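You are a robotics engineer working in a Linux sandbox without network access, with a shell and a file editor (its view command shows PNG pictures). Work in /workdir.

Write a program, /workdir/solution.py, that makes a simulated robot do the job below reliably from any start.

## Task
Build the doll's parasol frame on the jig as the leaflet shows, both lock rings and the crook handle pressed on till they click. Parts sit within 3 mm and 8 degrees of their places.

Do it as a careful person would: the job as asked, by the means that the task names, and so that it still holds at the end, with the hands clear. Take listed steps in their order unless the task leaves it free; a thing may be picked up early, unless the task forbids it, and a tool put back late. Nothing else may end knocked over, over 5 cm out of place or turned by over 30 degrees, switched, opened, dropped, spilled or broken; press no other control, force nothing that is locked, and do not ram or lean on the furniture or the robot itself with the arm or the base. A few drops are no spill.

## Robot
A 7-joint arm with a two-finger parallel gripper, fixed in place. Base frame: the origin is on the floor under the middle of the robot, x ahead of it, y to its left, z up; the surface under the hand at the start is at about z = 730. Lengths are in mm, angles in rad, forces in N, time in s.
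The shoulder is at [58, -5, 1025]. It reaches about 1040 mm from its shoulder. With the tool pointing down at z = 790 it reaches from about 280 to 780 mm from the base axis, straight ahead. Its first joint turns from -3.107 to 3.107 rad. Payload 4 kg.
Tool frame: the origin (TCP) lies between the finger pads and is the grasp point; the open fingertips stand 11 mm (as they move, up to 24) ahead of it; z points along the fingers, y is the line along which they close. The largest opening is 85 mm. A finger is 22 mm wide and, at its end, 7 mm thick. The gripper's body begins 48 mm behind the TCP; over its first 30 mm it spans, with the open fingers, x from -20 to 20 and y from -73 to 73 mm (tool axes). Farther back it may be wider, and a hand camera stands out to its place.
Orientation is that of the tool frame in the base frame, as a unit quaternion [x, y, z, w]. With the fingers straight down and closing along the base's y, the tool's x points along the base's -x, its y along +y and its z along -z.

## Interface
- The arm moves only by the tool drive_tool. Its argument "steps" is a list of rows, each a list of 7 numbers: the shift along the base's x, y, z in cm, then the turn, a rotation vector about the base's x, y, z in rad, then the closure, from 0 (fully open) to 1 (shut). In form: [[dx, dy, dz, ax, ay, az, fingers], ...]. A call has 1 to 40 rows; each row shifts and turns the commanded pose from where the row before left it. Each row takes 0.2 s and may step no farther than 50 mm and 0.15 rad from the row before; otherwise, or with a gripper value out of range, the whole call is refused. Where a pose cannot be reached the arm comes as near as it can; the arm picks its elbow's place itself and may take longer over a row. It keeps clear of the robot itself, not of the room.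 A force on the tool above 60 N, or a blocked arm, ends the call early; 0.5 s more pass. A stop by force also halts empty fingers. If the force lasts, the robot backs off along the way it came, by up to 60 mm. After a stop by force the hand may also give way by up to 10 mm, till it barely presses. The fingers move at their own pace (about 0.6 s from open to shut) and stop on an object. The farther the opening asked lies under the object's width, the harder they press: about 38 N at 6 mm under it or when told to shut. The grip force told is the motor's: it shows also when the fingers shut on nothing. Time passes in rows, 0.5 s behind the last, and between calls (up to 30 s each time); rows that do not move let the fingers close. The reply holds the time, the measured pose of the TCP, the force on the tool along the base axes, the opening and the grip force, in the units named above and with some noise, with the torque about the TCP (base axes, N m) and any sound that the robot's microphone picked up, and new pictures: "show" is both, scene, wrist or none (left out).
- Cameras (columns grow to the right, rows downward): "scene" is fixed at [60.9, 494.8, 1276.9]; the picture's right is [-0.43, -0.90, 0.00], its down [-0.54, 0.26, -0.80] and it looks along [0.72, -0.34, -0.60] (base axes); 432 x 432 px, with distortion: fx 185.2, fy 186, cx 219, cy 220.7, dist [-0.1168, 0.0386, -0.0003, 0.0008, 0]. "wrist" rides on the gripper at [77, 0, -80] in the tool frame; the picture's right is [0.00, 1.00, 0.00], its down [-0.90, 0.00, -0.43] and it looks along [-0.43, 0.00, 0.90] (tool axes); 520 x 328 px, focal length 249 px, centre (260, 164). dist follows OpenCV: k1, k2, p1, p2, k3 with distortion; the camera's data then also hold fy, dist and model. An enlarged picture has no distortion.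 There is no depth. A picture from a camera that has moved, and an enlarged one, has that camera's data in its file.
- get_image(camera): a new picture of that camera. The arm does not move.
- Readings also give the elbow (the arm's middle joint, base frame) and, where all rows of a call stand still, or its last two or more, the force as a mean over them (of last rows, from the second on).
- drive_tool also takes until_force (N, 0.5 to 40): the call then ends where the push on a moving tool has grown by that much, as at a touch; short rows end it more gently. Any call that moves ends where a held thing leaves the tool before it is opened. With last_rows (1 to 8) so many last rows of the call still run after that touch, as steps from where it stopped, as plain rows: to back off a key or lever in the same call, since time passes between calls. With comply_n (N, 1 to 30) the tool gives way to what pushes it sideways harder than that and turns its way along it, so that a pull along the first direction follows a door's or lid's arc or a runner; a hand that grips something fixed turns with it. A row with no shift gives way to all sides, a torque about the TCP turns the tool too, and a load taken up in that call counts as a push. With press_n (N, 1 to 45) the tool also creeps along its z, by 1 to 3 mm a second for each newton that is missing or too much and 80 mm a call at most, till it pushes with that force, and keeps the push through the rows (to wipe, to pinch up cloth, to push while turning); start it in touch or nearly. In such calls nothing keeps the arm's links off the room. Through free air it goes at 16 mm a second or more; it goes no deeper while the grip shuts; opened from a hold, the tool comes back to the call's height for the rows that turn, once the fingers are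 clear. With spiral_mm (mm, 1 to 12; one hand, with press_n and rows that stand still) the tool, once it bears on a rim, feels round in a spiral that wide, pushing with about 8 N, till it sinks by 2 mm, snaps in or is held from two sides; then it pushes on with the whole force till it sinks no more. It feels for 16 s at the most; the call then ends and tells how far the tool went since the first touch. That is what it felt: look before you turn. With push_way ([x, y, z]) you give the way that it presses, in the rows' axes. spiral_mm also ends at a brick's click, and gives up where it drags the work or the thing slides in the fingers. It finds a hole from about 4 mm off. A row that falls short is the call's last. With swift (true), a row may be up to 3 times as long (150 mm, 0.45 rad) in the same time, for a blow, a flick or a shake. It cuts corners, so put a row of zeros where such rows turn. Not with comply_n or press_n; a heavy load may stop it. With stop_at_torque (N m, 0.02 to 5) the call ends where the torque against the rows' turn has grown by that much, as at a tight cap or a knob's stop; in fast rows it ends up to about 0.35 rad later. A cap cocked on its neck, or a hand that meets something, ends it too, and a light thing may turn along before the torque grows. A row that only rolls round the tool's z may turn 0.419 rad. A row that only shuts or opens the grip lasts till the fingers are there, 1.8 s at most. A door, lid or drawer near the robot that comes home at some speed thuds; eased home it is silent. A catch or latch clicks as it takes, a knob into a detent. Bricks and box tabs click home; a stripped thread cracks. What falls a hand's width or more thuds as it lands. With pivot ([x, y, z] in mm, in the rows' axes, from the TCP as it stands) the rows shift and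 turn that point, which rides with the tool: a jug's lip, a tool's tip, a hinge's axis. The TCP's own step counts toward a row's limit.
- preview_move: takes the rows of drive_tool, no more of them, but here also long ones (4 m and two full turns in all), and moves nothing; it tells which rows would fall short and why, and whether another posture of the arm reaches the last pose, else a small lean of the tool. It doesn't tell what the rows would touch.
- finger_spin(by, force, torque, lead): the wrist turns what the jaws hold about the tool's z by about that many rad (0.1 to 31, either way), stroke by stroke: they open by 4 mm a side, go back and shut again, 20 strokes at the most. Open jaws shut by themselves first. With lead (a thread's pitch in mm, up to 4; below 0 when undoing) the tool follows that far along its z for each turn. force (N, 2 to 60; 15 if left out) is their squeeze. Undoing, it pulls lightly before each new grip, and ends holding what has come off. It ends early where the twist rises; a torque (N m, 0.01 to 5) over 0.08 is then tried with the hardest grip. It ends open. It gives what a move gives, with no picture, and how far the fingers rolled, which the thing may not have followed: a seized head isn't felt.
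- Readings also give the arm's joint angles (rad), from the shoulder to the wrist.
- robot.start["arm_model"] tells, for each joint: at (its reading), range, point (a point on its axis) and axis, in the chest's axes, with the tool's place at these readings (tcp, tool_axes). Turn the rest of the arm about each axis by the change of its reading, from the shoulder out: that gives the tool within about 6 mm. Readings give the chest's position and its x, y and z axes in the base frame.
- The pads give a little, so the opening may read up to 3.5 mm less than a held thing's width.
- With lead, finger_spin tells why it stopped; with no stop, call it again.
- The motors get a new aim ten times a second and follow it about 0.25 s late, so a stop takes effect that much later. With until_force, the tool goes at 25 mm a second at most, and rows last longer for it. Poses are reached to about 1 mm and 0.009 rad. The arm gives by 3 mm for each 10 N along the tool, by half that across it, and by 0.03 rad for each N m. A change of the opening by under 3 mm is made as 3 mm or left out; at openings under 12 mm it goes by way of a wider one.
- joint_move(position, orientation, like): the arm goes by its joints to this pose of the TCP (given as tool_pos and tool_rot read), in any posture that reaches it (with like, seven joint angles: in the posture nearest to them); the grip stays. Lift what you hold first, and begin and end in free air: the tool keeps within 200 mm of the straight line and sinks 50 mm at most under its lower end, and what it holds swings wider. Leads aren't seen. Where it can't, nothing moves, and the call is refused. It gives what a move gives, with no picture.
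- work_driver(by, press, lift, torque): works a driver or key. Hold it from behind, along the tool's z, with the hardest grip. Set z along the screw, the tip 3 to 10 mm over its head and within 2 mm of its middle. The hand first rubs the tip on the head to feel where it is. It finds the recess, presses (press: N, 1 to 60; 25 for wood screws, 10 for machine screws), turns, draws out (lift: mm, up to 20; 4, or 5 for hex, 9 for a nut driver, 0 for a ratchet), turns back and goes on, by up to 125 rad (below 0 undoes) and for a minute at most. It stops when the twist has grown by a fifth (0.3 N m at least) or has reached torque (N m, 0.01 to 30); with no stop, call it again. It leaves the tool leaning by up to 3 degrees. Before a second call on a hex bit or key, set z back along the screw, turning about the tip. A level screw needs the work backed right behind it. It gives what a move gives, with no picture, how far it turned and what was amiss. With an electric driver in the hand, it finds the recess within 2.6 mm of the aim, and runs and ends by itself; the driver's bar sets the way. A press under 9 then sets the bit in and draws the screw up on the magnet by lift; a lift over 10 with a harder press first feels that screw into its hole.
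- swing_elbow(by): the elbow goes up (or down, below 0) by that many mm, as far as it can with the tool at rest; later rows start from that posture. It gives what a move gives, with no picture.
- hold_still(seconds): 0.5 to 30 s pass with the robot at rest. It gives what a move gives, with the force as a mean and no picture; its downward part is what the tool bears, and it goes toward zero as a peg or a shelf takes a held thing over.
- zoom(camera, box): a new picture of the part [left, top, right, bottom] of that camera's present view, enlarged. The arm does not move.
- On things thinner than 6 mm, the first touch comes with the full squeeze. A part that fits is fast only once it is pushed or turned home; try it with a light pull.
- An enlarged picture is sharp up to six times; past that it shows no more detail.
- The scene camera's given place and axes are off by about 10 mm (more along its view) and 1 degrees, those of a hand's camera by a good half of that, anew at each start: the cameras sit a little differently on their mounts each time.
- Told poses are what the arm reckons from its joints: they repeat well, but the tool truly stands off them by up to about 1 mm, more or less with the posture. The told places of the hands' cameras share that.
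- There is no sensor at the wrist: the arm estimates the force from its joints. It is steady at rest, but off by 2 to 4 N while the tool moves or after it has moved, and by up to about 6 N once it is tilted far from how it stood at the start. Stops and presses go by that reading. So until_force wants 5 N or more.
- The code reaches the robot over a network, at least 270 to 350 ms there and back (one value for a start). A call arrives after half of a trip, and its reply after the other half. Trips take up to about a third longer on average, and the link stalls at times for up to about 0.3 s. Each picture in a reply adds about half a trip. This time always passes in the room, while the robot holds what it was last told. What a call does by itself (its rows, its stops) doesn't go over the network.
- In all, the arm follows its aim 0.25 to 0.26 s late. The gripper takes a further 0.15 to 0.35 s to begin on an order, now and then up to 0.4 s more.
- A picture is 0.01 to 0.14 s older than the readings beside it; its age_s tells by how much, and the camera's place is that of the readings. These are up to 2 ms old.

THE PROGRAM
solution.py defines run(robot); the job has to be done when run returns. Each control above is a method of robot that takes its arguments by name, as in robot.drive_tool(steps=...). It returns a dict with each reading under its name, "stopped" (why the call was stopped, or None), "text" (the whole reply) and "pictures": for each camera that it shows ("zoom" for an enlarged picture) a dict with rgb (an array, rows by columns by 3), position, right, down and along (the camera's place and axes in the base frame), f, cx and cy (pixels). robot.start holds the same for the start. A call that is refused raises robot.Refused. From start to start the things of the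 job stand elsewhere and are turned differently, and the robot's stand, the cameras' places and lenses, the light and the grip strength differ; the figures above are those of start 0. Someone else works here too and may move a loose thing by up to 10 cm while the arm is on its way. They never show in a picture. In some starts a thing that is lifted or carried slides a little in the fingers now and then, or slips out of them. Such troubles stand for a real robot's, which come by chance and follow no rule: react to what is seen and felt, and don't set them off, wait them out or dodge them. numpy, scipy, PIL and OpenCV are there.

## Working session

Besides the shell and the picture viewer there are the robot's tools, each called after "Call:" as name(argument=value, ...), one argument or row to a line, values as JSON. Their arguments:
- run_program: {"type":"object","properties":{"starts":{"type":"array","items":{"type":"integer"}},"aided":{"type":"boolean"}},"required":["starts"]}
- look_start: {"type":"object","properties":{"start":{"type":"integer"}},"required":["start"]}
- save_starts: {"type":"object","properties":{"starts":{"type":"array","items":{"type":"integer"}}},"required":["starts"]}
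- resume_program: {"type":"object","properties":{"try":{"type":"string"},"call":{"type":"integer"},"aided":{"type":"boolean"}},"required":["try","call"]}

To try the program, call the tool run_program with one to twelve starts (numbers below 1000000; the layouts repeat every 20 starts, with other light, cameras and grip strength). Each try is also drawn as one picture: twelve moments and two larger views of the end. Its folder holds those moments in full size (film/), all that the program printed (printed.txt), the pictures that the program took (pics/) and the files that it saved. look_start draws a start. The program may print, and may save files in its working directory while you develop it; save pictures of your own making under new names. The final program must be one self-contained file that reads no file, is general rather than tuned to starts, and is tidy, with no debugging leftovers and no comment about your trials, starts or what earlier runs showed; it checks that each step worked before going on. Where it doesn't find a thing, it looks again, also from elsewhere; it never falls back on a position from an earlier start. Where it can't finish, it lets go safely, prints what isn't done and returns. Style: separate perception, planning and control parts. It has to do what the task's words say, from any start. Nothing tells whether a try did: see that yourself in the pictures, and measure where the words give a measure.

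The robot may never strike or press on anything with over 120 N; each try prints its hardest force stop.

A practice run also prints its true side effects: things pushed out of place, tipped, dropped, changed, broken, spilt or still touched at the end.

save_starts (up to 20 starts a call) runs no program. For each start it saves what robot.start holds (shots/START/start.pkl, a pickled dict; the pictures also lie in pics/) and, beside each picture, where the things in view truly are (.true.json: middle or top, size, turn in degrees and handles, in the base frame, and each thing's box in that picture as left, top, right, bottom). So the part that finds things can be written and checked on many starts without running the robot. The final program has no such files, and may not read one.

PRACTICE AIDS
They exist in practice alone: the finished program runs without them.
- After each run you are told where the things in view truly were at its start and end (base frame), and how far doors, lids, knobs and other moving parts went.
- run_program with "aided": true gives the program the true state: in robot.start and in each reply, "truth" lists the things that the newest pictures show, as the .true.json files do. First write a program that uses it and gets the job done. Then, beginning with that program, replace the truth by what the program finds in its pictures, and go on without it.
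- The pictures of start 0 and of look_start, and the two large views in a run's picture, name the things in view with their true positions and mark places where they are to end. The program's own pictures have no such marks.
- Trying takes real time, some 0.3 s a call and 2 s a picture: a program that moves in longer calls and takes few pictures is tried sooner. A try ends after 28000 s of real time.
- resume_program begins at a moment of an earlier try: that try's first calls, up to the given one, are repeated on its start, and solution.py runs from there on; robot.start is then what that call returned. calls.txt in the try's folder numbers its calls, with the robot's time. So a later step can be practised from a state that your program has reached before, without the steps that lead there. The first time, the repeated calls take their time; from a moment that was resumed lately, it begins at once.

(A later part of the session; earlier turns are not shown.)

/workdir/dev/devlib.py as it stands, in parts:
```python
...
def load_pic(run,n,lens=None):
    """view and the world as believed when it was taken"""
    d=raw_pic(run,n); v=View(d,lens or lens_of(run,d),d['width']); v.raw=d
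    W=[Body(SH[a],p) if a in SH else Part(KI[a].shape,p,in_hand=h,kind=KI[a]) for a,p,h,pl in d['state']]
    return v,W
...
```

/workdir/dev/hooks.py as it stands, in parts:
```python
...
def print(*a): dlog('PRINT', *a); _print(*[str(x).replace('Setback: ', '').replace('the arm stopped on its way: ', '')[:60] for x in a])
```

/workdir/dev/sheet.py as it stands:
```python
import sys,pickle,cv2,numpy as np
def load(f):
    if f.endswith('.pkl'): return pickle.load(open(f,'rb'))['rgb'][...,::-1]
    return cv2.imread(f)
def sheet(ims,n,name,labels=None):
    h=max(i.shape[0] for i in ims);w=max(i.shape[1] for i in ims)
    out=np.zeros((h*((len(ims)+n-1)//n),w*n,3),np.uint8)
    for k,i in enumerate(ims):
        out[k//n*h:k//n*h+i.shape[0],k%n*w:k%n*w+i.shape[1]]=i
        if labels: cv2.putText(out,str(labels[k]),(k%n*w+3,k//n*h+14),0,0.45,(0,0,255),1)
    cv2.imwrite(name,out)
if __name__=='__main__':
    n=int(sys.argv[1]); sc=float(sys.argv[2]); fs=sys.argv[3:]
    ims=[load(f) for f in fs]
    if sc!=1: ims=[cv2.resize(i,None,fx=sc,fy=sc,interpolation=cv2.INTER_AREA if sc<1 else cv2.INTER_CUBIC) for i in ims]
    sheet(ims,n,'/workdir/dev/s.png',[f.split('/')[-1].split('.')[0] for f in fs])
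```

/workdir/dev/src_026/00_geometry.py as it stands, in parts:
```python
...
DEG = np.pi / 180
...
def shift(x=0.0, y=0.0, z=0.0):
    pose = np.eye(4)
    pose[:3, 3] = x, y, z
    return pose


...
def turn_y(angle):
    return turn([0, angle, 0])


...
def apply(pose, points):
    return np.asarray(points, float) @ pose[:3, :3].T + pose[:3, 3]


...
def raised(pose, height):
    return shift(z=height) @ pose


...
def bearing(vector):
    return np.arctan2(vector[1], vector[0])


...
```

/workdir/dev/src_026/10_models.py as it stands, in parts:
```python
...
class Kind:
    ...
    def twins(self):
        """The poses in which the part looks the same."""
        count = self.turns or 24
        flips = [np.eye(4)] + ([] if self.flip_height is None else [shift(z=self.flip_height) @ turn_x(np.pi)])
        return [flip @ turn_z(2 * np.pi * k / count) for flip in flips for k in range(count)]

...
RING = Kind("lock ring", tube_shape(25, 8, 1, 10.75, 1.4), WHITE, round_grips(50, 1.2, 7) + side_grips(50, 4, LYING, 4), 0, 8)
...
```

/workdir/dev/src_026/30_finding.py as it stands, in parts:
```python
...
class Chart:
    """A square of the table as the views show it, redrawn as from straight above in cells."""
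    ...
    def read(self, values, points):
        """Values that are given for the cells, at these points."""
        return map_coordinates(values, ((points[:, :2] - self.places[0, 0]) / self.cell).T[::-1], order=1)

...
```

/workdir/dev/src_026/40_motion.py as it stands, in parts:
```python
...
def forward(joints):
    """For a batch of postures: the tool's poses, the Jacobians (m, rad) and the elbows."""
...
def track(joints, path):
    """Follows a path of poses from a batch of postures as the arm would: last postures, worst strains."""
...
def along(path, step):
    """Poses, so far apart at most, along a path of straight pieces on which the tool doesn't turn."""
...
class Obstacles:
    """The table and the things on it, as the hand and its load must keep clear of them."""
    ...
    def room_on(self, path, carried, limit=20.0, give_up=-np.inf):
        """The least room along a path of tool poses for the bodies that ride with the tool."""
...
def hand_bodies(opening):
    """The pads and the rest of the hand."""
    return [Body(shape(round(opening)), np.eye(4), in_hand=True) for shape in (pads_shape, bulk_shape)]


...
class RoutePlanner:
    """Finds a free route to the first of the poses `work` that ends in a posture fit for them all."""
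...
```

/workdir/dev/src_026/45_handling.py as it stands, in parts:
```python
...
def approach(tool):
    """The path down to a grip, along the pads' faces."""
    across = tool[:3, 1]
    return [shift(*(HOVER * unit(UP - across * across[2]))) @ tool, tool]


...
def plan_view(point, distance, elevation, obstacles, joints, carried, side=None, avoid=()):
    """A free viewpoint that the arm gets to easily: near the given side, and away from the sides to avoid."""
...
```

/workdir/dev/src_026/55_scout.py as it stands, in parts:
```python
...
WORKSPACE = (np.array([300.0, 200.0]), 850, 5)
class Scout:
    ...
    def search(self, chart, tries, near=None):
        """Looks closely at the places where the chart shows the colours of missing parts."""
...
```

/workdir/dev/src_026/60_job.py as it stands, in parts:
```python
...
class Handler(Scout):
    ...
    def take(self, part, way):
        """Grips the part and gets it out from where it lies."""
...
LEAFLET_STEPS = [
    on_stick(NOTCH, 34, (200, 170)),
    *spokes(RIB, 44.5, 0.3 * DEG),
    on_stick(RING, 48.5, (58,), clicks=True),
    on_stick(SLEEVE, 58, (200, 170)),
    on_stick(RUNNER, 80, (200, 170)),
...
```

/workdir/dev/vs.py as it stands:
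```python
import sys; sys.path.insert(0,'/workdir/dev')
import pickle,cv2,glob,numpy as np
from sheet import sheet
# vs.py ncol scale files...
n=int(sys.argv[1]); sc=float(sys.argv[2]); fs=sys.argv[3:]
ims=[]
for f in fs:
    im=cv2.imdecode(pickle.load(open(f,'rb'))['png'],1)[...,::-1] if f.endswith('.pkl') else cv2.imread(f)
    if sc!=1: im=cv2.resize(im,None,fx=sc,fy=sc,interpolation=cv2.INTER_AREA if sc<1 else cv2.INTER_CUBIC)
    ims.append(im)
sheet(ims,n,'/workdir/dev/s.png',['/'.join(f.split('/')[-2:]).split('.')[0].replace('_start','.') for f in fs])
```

```bash
cd /workdir; ls runs/026_start18 | grep "^f02[2-7]"; dev/vs.py 2 1.0 runs/026_start18/f022* runs/026_start18/f025* runs/026_start18/f026* runs/026_start18/f027*; cat dev/devlib.py; cat dev/slips.py
```

```text
f022_sight_rib.jpg
f023_check_place_rib.jpg
f024_take_rib.jpg
f025_sight_rib.jpg
f026_sight_rib.jpg
f027_sight_rib.jpg
import sys,glob,pickle,json,os,time
sys.path.insert(0,'/workdir/dev')
from sheet import sheet
for _f in sorted(glob.glob('/workdir/src/*.py')):
    exec(compile(open(_f).read(),_f,'exec'),globals())
np.set_printoptions(precision=2,suppress=True,linewidth=170)
def overlay(v,bodies,others=(),scale=1,spacing=4,gamma=0.75,crop=None):
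    im=(255*(v.rgb[...,::-1]/255.)**gamma).astype(np.uint8)
    im=cv2.resize(im,None,fx=scale,fy=scale,interpolation=cv2.INTER_CUBIC); allpx=[]
    for b in bodies:
        pts,px,n=v.edge_samples(b,[*bodies,*others],spacing)
        if not len(pts): continue
        allpx.append(px)
        w,s=v.steps(px,n,3); ok=(s*np.exp(-0.5*w**2)).max(1)>0.3
        for p,o in zip(px,ok):
            q=np.round((p+0.5)*scale-0.5).astype(int)
            im[max(q[1],0):q[1]+1+(scale>1),max(q[0],0):q[0]+1+(scale>1)]=(0,255,0) if o else (255,0,255)
    if crop and allpx:
        c=(np.vstack(allpx).min(0)+np.vstack(allpx).max(0))/2*scale; h=np.array(crop)//2
        c=np.clip(c,h,np.maximum(np.array(im.shape[1::-1])-h,h)).astype(int); im=im[c[1]-h[1]:c[1]+h[1],c[0]-h[0]:c[0]+h[0]]
    return im
SH={f.name:f.shape for f in FIXTURES}
KI={k.name.replace(' ',''):k for k in (NOTCH,RUNNER,RING,SLEEVE,CUP,COLLAR,CROOK,RIB,STRETCHER)}
def raw_pic(run,n):
    d=pickle.load(open(glob.glob('/workdir/runs/%s/v%03d.pkl'%(run,n))[0],'rb')); d['rgb']=cv2.imdecode(d['png'],1); return d
_TONE={}
def lens_of(run,d):
    L=Lens()
    if 'lens' in d: L.pose,L.told_places,L.table_tone=d['lens'][0],[d['lens'][1]],d['lens'][2]
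    else: L.pose,L.told_places=inverse(NOMINAL_MOUNT)@d['mount'],[np.zeros(6)]
    if L.table_tone is None:
        if run not in _TONE:
            L.balance([View(raw_pic(run,k),L,85) for k in range(1,8) if glob.glob('/workdir/runs/%s/v%03d.pkl'%(run,k))]); _TONE[run]=L.table_tone
        L.table_tone=_TONE[run]
    return L
def load_pic(run,n,lens=None):
    """view and the world as believed when it was taken"""
    d=raw_pic(run,n); v=View(d,lens or lens_of(run,d),d['width']); v.raw=d
    W=[Body(SH[a],p) if a in SH else Part(KI[a].shape,p,in_hand=h,kind=KI[a]) for a,p,h,pl in d['state']]
    return v,W
def D6(a,b): return twist_between(a,b)*[1,1,1,57.3,57.3,57.3]
import re,sys,glob
for f in sorted(sum([glob.glob('/workdir/runs/%s*/log.txt'%a) for a in sys.argv[1:]],[])):
    L=open(f).read().split('\n'); take=None; n=0
    for i,l in enumerate(L):
        if l.startswith('>> take'): take=l; ti=i; tg=None; n+=1
        m=re.match(r'\s+#\d+ ([\d.]+)s drive_tool(\d+)',l)
        if m and take and tg is None and m.group(2)=='1' and 'until_force' in L[i-1]: tg=float(m.group(1)); w=l.split(' w ')[1].split()[0]
        if 'held thing left' in l and m:
            print(f.split('/')[-2],i+1,'dt %.1f'%(float(m.group(1))-(tg or 0)),re.sub(r'\s+',' ',take[8:].split(' up ')[0]),re.sub(r'\s+',' ',(re.search(r' w [\d.]+ at \[.*?\]',take) or [''])[0]),'got',w,'|',re.sub(r'\s+',' ',re.search(r'pos \[.*?\]',l).group(0)),re.search(r'row \d+',l).group(0),'of',m.group(2))
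    print(f.split('/')[-2],'takes',n)bash: dev/vs.py: Permission denied
```

View /workdir/dev/s.png

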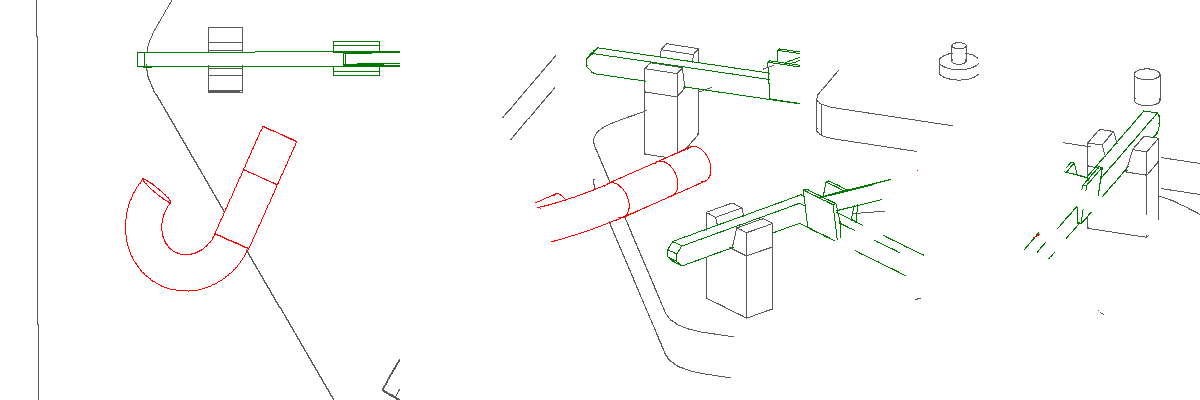

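```bash
cd /workdir; chmod +x dev/vs.py; python3 dev/vs.py 2 1.0 runs/026_start18/f022* runs/026_start18/f025* runs/026_start18/f026* runs/026_start18/f027*
```

```text
(no output)
```

View /workdir/dev/s.png

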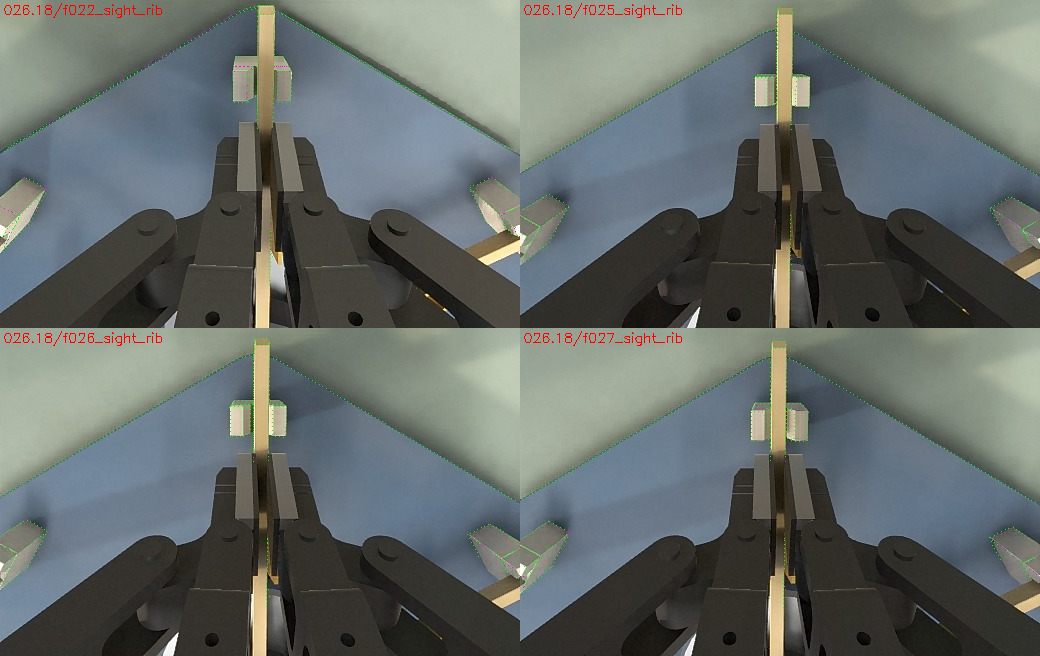

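```bash
cd /workdir; python3 - <<'E'
import re,glob,numpy as np
np.set_printoptions(precision=2,suppress=True,linewidth=200)
rows={}
for f in sorted(glob.glob('runs/02*/log.txt')+glob.glob('runs/01[5-9]*/log.txt')):
    L=open(f).read().split('\n'); first=False
    for i,l in enumerate(L):
        if l.startswith('>> take'): take=l; first=True
        if l.startswith('    in hand off grip') and first:
            first=False
            v=np.array(re.findall(r'-?[\d.]+',l.split('grip')[1]),float)
            k=take.split()[2]
            rows.setdefault(k,[]).append((v,f.split('/')[1],i+1,re.search(r' w [\d.]+ at (\[.*?\])',take).group(1) if ' w ' in take else ''))
for k,r in rows.items():
    V=np.array([x[0] for x in r]); med=np.median(V,0); mad=1.48*np.median(abs(V-med),0)
    print(k,len(V),'med',med,'mad',mad)
    for x in r:
        if (abs(x[0]-med)>np.maximum(4*mad,[1.5,1.5,1.5,2,2,2])).any(): print('    ',*x)
E
```

```text
notch 25 med [ 0.09  0.1  -0.35  0.03 -0.01  0.04] mad [0.24 0.13 0.27 0.33 0.07 0.3 ]
     [ 0.09  0.49 -0.97  0.18  0.    4.93] 021_start3 68 [ 7.  0. 42.]
     [ 0.    0.01 -0.42 -0.54  0.12 -4.24] 025_start5 77 [ 7.  0. 42.]
rib 163 med [ 0.    0.04  0.02 -0.06 -0.04 -0.03] mad [0.37 0.36 0.22 0.52 0.47 0.21]
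     [-0.02  0.27  0.02 -0.21  2.27  0.02] 022_start10 287 [54.  0. 18.]
     [ 6.35 -0.26 -0.34  0.29  0.54  0.27] 025_start8 103 [54.  0. 18.]
     [-0.82  0.88  0.4  -0.88 -2.49 -0.16] 026_start18 175 [90.  0. 19.]
lock 46 med [-0.09  0.08 -0.52  0.03  0.02  0.  ] mad [0.44 0.32 0.41 0.93 0.12 0.  ]
     [-0.38  0.49 -4.08 -0.39  0.01 -0.  ] 024_start3 125 [ 0.  0. 22.]
     [-0.46  0.43 -0.39  0.14  3.76 -0.  ] 025_start5 273 [ 5.  0. 25.]
     [-0.53  0.3  -0.28 -0.42  3.27 -0.  ] 026_start12 282 [ 5.  0. 25.]
     [-0.69  0.07 -0.86 -0.35  3.09 -0.  ] 026_start12 383 [ 5.  0. 25.]
     [-0.5   0.14 -0.48  0.19  3.88 -0.  ] 026_start19 544 [ 3.  0. 25.]
sleeve 25 med [-0.4   0.08 -0.95  0.05 -0.26  0.  ] mad [0.49 0.16 0.21 0.3  0.4  0.  ]
     [ 0.07  0.06 -0.42 -0.15  4.16  0.  ] 022_start15 338 [ 7.  0. 30.]
runner 23 med [-0.16  0.   -0.54  0.    0.1   0.01] mad [0.46 0.15 0.43 0.28 0.43 0.15]
     [-0.52  0.4  -1.14  0.19  0.78  3.21] 021_start3 427 [ 5.  0. 49.]
     [-0.05  0.08 -0.54 -0.16  0.99  4.36] 022_start15 393 [ 5.  0. 49.]
     [-0.23  0.06  0.09  0.    1.28  5.76] 023_start15 622 [ 5.  0. 49.]
     [ 0.47  0.42 -0.65  0.28  0.44  5.14] 023_start3 608 [ 5.  0. 49.]
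     [ 0.41  0.19 -0.83 -0.17  0.92 -6.64] 025_start9 351 [ 5.  0. 49.]
stretcher 161 med [-0.11  0.06  0.16 -0.05 -0.58 -0.1 ] mad [0.41 0.27 0.27 0.46 0.78 0.25]
     [-0.51 -0.68 10.75 -0.57 -5.02 -0.1 ] 022_start0 348 [38.  0. 20.]
     [ 0.03 -0.83 10.12 -0.56 -3.99  0.08] 022_start0 415 [38.  0. 20.]
     [-0.14 -0.73 -4.56 -0.58  5.45  0.09] 022_start1 372 [38.  0. 20.]
     [ 0.2   0.57 11.81  0.21 -5.02  0.08] 022_start17 333 [38.  0. 20.]
     [-0.74  0.63  9.26  0.07 -2.69 -0.33] 022_start17 386 [38.  0. 25.]
     [-1.17  0.5   8.89  0.42 -5.56  0.03] 022_start17 422 [38.  0. 20.]
     [-0.73 -0.67 11.9  -0.14 -4.51 -0.27] 022_start2 360 [38.  0. 20.]
     [ -1.01   0.91 -12.7   -0.45   5.     0.29] 022_start2 448 [ 38.  -0. -25.]
     [ 0.7  -0.66 11.82 -0.65 -5.68 -0.16] 022_start6 441 [38.  0. 20.]
     [-0.62 -0.   -2.19  0.    2.62 -0.01] 022_start6 491 [64.  0. 25.]
     [ 0.14  0.86  1.08 -0.47 -4.13 -0.87] 022_start6 579 [38.  0. 20.]
     [-0.95 -0.27  4.81 -0.15 -5.23 -0.04] 022_start6 1241 [38.  0. 20.]
     [ 1.04 -0.22  6.2  -0.19 -1.69 -0.04] 022_start6 1535 [38.  0. 20.]
     [  5.31   0.65 -10.47  -0.47  19.84   0.6 ] 022_start6 1628 [ 38.  -0. -20.]
     [  1.87   0.51   2.26  -1.09 -16.96  -0.14] 022_start7 342 [38.  0. 20.]
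     [  0.81   0.15   9.24  -0.82 -12.74   0.16] 022_start7 377 [38.  0. 20.]
     [ 0.11 -0.13  0.74 -0.17  6.3  -0.  ] 022_start7 469 [38.  0. 20.]
     [12.47  0.2   0.38 -0.52 -1.25 -0.66] 023_start0 685 [64.  0. 25.]
     [-2.53  0.31 -0.01  0.09  0.8  -0.33] 026_start12 635 [38.  0. 20.]
tip 19 med [ 0.05  0.   -0.41 -0.01  0.05  0.  ] mad [0.3  0.28 0.34 0.28 0.19 0.  ]
     [-0.21  0.13 -3.73  0.11  0.33 -0.  ] 022_start0 858 [ 0.  0. 25.]
     [ 1.28 -0.37  0.99 -0.01 -3.18  0.  ] 022_start10 590 [ 12.  -0. -13.]
     [-0.24  0.13 -0.77 -0.66  3.2   0.  ] 022_start10 621 [12.  0. 26.]
collar 17 med [-0.07  0.02 -0.68 -0.08 -0.02  0.  ] mad [0.27 0.24 0.3  0.12 0.33 0.  ]
crook 41 med [-0.3  -2.01  0.8  -1.36  0.15  0.11] mad [0.25 2.89 1.3  1.41 0.44 0.56]
     [-4.84  0.08  8.33 -0.56  0.13  2.2 ] 025_start9 617 [ 4.  0. 58.]
     [-0.1   0.11 -0.26  1.39  0.15  2.99] 026_start14 617 [ 4.  0. 58.]
```

```bash
cd /workdir; sed -n 260,310p runs/026_start12/log.txt | cut -c1-200; sed -n 532,556p runs/026_start19/log.txt | cut -c1-200
```

```text
  #160 374.4s drive_tool20 up34  pos [382.2 486.4 935.8] F [1.9 1.4 0.9] w 16.9  
  pic47 #161 zoom 1.4 view-aim [-0.5  -0.46  0.1 ] q [ 0.83  0.81  0.1   1.08 -0.46  1.41 -1.17]
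fit35 track_jig jig 0.70 d [-0.24 -0.06  0.    0.    0.   -0.03]
fit36 track_jig jig 0.70 d [0. 0. 0. 0. 0. 0.]
fit37 review rib worth 1.07 edge 0.83 d [ 0.6  -0.29 -0.63  0.68 -0.27 -0.02]
fit38 review rib worth 1.08 edge 0.84 d [-0.12  0.26  0.08  1.26  0.28  0.15]
fit39 review rib worth 1.01 edge 0.75 d [-0.9  -0.64 -0.1  -1.19 -0.34 -0.06]
fit40 review rib worth 1.01 edge 0.77 d [-0.47  0.63 -0.14  0.66 -0.27 -0.01]
fit41 review rib worth 1.10 edge 0.84 d [-0.1  -0.71 -0.28 -1.37 -0.01  0.08]
fit42 review rib worth 1.07 edge 0.84 d [-0.62 -0.73 -0.35 -0.26 -0.17 -0.13]
>> take lock ring at [484. 299. 752.] up [0. 0. 1.] w 50.0 at [ 5.  0. 25.] z [-0.62 -0.   -0.79] cost 2.1 waycost 0.2
  #162 379.7s drive_tool8 up-8  pos [487.7 294.7 810.6] F [ 0.8  0.9 -1.1] w 61.9  
  pic48 #163 zoom 4.5 view-aim [ 0.11 -0.22 -0.06] q [ 0.29  0.91  0.08  1.48 -0.77  1.15 -0.77]
fit43 take lockring True d [ 0.39  0.13 -0.14 -0.01 -0.02  0.  ] | 0.95
  #164 381.5s drive_tool2 up-0  pos [487.7 294.6 810.6] F [ 0.8  0.5 -1.5] w 61.9  
  #165 384.1s drive_tool9 up-5 {'until_force': 8.0} pos [487.6 293.8 772.9] F [0.5 2.  0.3] w 61.9  
  #166 386.2s drive_tool1 up0  pos [487.6 294.  773.2] F [0.4 2.  0.2] w 49.9  
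  #167 388.1s drive_tool6 up38  pos [487.7 294.2 811.3] F [ 0.7  0.3 -0.9] w 49.9  
  #168 395.8s drive_tool26 up209  pos [344.3 506.5 961.5] F [ 1.3 -0.2  0.7] w 49.9  
  pic49 #169 zoom 4.8 view-aim [ 0.08 -0.66 -0.04] q [ 0.73  0.72  0.    1.31 -0.7   1.25 -1.24]
  best follow_in_hand lockring 0.54 d [-0.55  0.3  -0.29 -0.42  3.27  0.  ] | 0.54 0.54 0.18 0.54 0.14
fit44 sight lockring 0.54 d [-0.1   0.   -0.03 -0.    0.04 -0.  ] jig 0.83 d [-0.39  0.12  0.    0.    0.    0.  ]
    in hand off grip [-0.53  0.3  -0.28 -0.42  3.27 -0.  ]
>> set_down 
  #170 406.3s drive_tool39 up58  pos [631.1  76.6 779.7] F [2.6 0.5 0.1] w 49.9  
  pic50 #171 zoom 5.2 view-aim [ 0.38  0.88 -0.47] q [-0.06  1.    0.23  1.35 -0.9   1.15 -0.83]
  best follow_in_hand lockring 0.70 d [-0.15  0.    0.02 -0.02  0.09  0.  ] | 0.70 0.70 0.70 0.70 0.70
fit45 sight lockring 0.70 d [-0.01  0.   -0.    0.    0.   -0.  ] jig 0.00 d [0. 0. 0. 0. 0. 0.]
    in hand off grip [-0.67  0.3  -0.25 -0.44  3.36  0.  ]
  #172 408.8s drive_tool2 up0  pos [630.8  75.8 780.5] F [ 1.1 -0.4 -1.3] w 49.9  
  #173 411.6s drive_tool10 up-5 {'until_force': 8.0} pos [631.5  76.  755.1] F [1.6 1.8 4.8] w 49.9  
<< lower ended -0.1 []
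>> release at [630.  80. 730.] up [0. 0. 1.] tool z [ 0.01  0.57 -0.82]
  #174 412.8s drive_tool2 up2  pos [631.4  76.  755.1] F [2.4 2.2 2.4] w 49.9  
  #175 414.2s drive_tool1 up0  pos [631.4  76.  755.1] F [2.1 2.1 1.9] w 61.9  
  #176 416.0s drive_tool5 up38  pos [630.5  75.4 793.3] F [ 1.   1.8 -1.9] w 61.9  
!! put: the lock ring wouldn't go into its place
PRINT Setback: the lock ring wouldn't go into its place
>> recover 
  #177 417.8s drive_tool5 up30  pos [630.4  75.3 824.1] F [ 3.4  1.3 -0.9] w 61.9  
>> advance ========== 7 lock ring
>> inspect 
>> track_jig 
  #178 421.8s drive_tool14 up120  pos [345.6 506.5 943.6] F [ 1.9 -1.2  0.1] w 61.9  
  pic51 #179 zoom 1.4 view-aim [0.15 0.21 0.3 ] q [ 1.12  0.7   0.27  1.19 -0.33  1.26 -1.6 ]
  #180 426.5s drive_tool16 up-0  pos [344.5 515.9 943.7] F [1.1 0.6 0.8] w 61.9  
  pic52 #181 zoom 1.4 view-aim [ 1.1  -0.02  0.32] q [ 1.03  0.87 -0.09  0.85  0.06  1.56 -0.05]
fit46 track_jig jig 0.68 d [-0.08  0.06  0.    0.    0.   -0.03]
fit47 track_jig jig 0.69 d [0. 0. 0. 0. 0. 0.]
fit48 review rib worth 1.02 edge 0.83 d [ 0.59 -0.48  0.13 -0.35 -0.12 -0.14]
fit49 review rib worth 1.11 edge 0.83 d [ 0.02  0.41 -0.14 -0.08 -0.34 -0.18]
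>> take lock ring at [ 513. -108.  752.] up [0. 0. 1.] w 50.0 at [ 3.  0. 25.] z [-0.53 -0.   -0.85] cost 1.8 waycost 0.2
  #313 755.9s drive_tool5 up-2  pos [ 513.5 -109.5  811. ] F [-1.1 -3.1  0. ] w 62.4  
  pic83 #314 zoom 3.9 view-aim [0.37 0.2  0.45] q [-0.5   0.9   0.    1.41 -0.41  1.26 -0.59]
fit85 take lockring True d [-0.59 -0.12  0.3   0.14  0.12  0.  ] | 1.08
  #315 757.7s drive_tool2 up0  pos [ 513.  -109.9  811.1] F [-0.4 -3.5  0.3] w 62.4  
  #316 760.3s drive_tool9 up-5 {'until_force': 8.0} pos [ 512.6 -109.6  773.9] F [-0.9 -3.   0.7] w 62.4  
  #317 762.4s drive_tool1 up0  pos [ 513.  -109.1  773.4] F [-0.7 -2.8  1.3] w 49.9  
  #318 764.5s drive_tool6 up38  pos [ 512.7 -109.6  811.7] F [-2.1 -3.  -0.5] w 49.9  
  #319 772.7s drive_tool29 up209  pos [551.6 217.4 961.3] F [-0.6 -2.7  0.6] w 49.9  
  pic84 #320 zoom 4.2 view-aim [-0.58 -0.14 -0.13] q [ 0.08  0.56 -0.05  1.54 -0.61  1.06 -1.37]
  best follow_in_hand lockring 0.61 d [-0.51  0.13 -0.49  0.18  3.89 -0.  ] | 0.61 0.61 0.16 0.61 0.61
fit86 sight lockring 0.61 d [-0.05  0.   -0.03  0.02  0.04  0.  ] jig 0.75 d [-0.27  0.11  0.    0.    0.    0.  ]
    in hand off grip [-0.5   0.14 -0.48  0.19  3.88 -0.  ]
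  #321 777.1s drive_tool10 up1  pos [553.7 220.3 962.4] F [-0.5 -1.7 -0.6] w 49.9  
  pic85 #322 zoom 4.2 view-aim [ 0.02  0.63 -0.33] q [ 0.18  0.91 -0.16  0.83 -0.22  1.76 -0.82]
  best follow_in_hand lockring 0.58 d [ 0.02 -0.02  0.01  0.03  0.07  0.  ] | 0.58 0.23 0.22 0.58 0.58
fit87 sight lockring 0.58 d [ 0. -0.  0. -0.  0. -0.] jig 0.70 d [-0.   -0.07  0.    0.    0.    0.  ]
    in hand off grip [-0.47  0.11 -0.47  0.22  3.95 -0.  ]
  #323 779.5s drive_tool2 up0  pos [553.6 220.  962.9] F [-0.9 -1.7 -1.1] w 49.9  
  #324 786.1s drive_tool29 up-5 {'until_force': 8.0} pos [553.4 219.9 851.2] F [-1.9 -1.4  4.6] w 49.9  
<< lower ended 1.1 []
  #325 789.3s drive_tool12 up1 {'until_force': 27} pos [553.8 219.7 849.7] F [-8.5 -5.6 27.8] w 49.9  heard: snap
  #326 791.1s drive_tool5 up18  pos [553.7 219.8 850.4] F [-1.8 -1.8 -1.3] w 49.9  
<< press ended 1.0 ['heard: snap']
>> release at [552. 220. 824.] up [0. 0. 1.] tool z [-0.41  0.23 -0.88]
```

```bash
cd /workdir; cat > dev/t1.py <<'E'
from devlib import *
v,W=load_pic('026_start12',49)
held=[b for b in W if b.in_hand][0]; others=[b for b in W if not b.in_hand]
jig=W[0]; O=Obstacles(others)
step=LEAFLET_STEPS[7]
for g in RING.grips[:14]:
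    lean=np.degrees(np.arctan2(-g.pose[0,2],-g.pose[2,2]))
    if lean<30 or lean>50: continue
    for rot in (0,3.5,6):
        gp=shift(z=4)@turn_y(-rot*DEG)@shift(z=-4)@g.pose
        best=[]
        for tw in RING.twins[:4]:
            tool=jig.pose@step.place@tw@gp
            path=along([raised(tool,step.height),tool],6)
            pads,bulk=hand_bodies(50); pads2,bulk2=hand_bodies(62)
            best.append((O.room_on(path,[pads],14),O.room_on(path,[bulk],14),O.room_on(along(approach(tool),6),[pads2],14),O.room_on(along(approach(tool),6),[bulk2],14)))
        print('lean %.0f at %s cost %.2f rot %.1f'%(lean,g.pose[:3,3],g.cost,rot),np.array(best).round(1).tolist())
E
cd dev; python3 t1.py
```

```text
lean 32 at [ 2.9   0.   25.01] cost 1.80 rot 0.0 [[1.2, -2.5, 4.8, -2.4], [1.0, -2.5, 3.6, -2.4], [1.4, -2.2, 2.9, -2.3], [1.2, -1.9, 3.6, -2.3]]
lean 32 at [ 2.9   0.   25.01] cost 1.80 rot 3.5 [[1.3, -7.9, 4.8, -7.7], [1.2, -7.8, 3.8, -7.6], [1.5, -7.7, 3.2, -7.4], [1.3, -7.6, 3.8, -7.1]]
lean 32 at [ 2.9   0.   25.01] cost 1.80 rot 6.0 [[1.3, -12.1, 4.8, -11.8], [1.1, -12.0, 3.9, -11.7], [1.5, -11.8, 3.4, -11.8], [1.3, -11.4, 3.9, -11.7]]
lean 38 at [ 5.38  0.   24.68] cost 2.10 rot 0.0 [[1.2, 6.0, 4.7, 6.0], [0.9, 5.7, 3.5, 5.7], [1.4, 5.5, 2.7, 5.5], [1.2, 5.7, 3.5, 5.7]]
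lean 38 at [ 5.38  0.   24.68] cost 2.10 rot 3.5 [[1.3, 1.3, 4.7, 1.5], [1.1, 1.4, 3.6, 1.5], [1.5, 1.4, 3.0, 1.4], [1.3, 1.5, 3.6, 1.5]]
lean 38 at [ 5.38  0.   24.68] cost 2.10 rot 6.0 [[1.3, -2.4, 4.7, -2.2], [1.2, -2.3, 3.8, -2.1], [1.5, -2.0, 3.2, -2.1], [1.3, -1.7, 3.8, -2.0]]
lean 44 at [ 7.81  0.   24.09] cost 2.45 rot 0.0 [[1.2, 14.0, 4.7, 14.0], [0.9, 14.0, 3.3, 14.0], [1.4, 14.0, 2.4, 14.0], [1.2, 14.0, 3.3, 14.0]]
lean 44 at [ 7.81  0.   24.09] cost 2.45 rot 3.5 [[1.3, 10.1, 4.7, 10.1], [1.0, 9.8, 3.5, 9.8], [1.5, 9.7, 2.7, 9.7], [1.3, 9.8, 3.5, 9.8]]
lean 44 at [ 7.81  0.   24.09] cost 2.45 rot 6.0 [[1.3, 6.1, 4.7, 6.1], [1.2, 5.8, 3.6, 5.8], [1.5, 5.7, 3.0, 5.7], [1.3, 5.8, 3.6, 5.8]]
```

```bash
cd /workdir; cat > dev/t1.py <<'E'
from devlib import *
v,W=load_pic('026_start18',38)
held=[b for b in W if b.in_hand][0]; others=[b for b in W if not b.in_hand]
jig=W[0]; O=Obstacles(others); q=np.array([0.38,0.64,-0.11,1.11,0.21,1.4,1.59])
carried=hand_bodies(5)+[held]
mid=apply(jig.pose,[0,0,50])
pose=plan_view(mid,250,68*DEG,O,q,carried,None,[bearing(v.eye-mid)])
L=v.lens; views=[load_pic('026_start18',k,L)[0] for k in range(1,8)]
ch=Chart(views,*WORKSPACE)
r=RoutePlanner(v.tool,q,[pose],O,carried,ch).best()
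print(len(r.first),r.swap and (r.swap[0][:3,3],r.swap[1]),len(r.last))
risen=track(q[None],r.first)[0][0]
print(risen)
sw=forward(np.linspace(risen,r.swap[1],20))[0][:,:3,3]; print(sw)
E
cd dev; python3 t1.py; cd ..; grep -h -B1 -A0 "joint_move" runs/02[56]*/log.txt | grep -c joint_move; grep -c "found no way" runs/02*/log.txt | grep -v ":0"
```

```text
0 (array([ 575.91,  156.11, 1001.24]), array([-0.16,  0.6 , -0.76,  1.36, -2.72, -1.21, -0.08])) 0
[ 0.38  0.64 -0.11  1.11  0.21  1.4   1.59]
[[ 585.69  197.45 1001.44]
 [ 596.63  256.3   999.12]
 [ 610.16  311.52 1010.75]
 [ 627.42  359.16 1034.35]
 [ 648.96  395.92 1066.84]
 [ 674.65  419.47 1104.39]
 [ 703.67  428.62 1142.74]
 [ 734.53  423.42 1177.72]
 [ 765.23  405.09 1205.57]
 [ 793.39  375.94 1223.37]
 [ 816.53  339.05 1229.27]
 [ 832.25  298.03 1222.7 ]
 [ 838.46  256.61 1204.41]
 [ 833.6   218.32 1176.36]
 [ 816.78  186.13 1141.55]
 [ 787.88  162.2  1103.7 ]
 [ 747.58  147.67 1066.91]
 [ 697.33  142.63 1035.24]
 [ 639.22  146.08 1012.35]
 [ 575.85  156.1  1001.11]]
4
runs/026_start12/log.txt:2
runs/026_start18/log.txt:17
```

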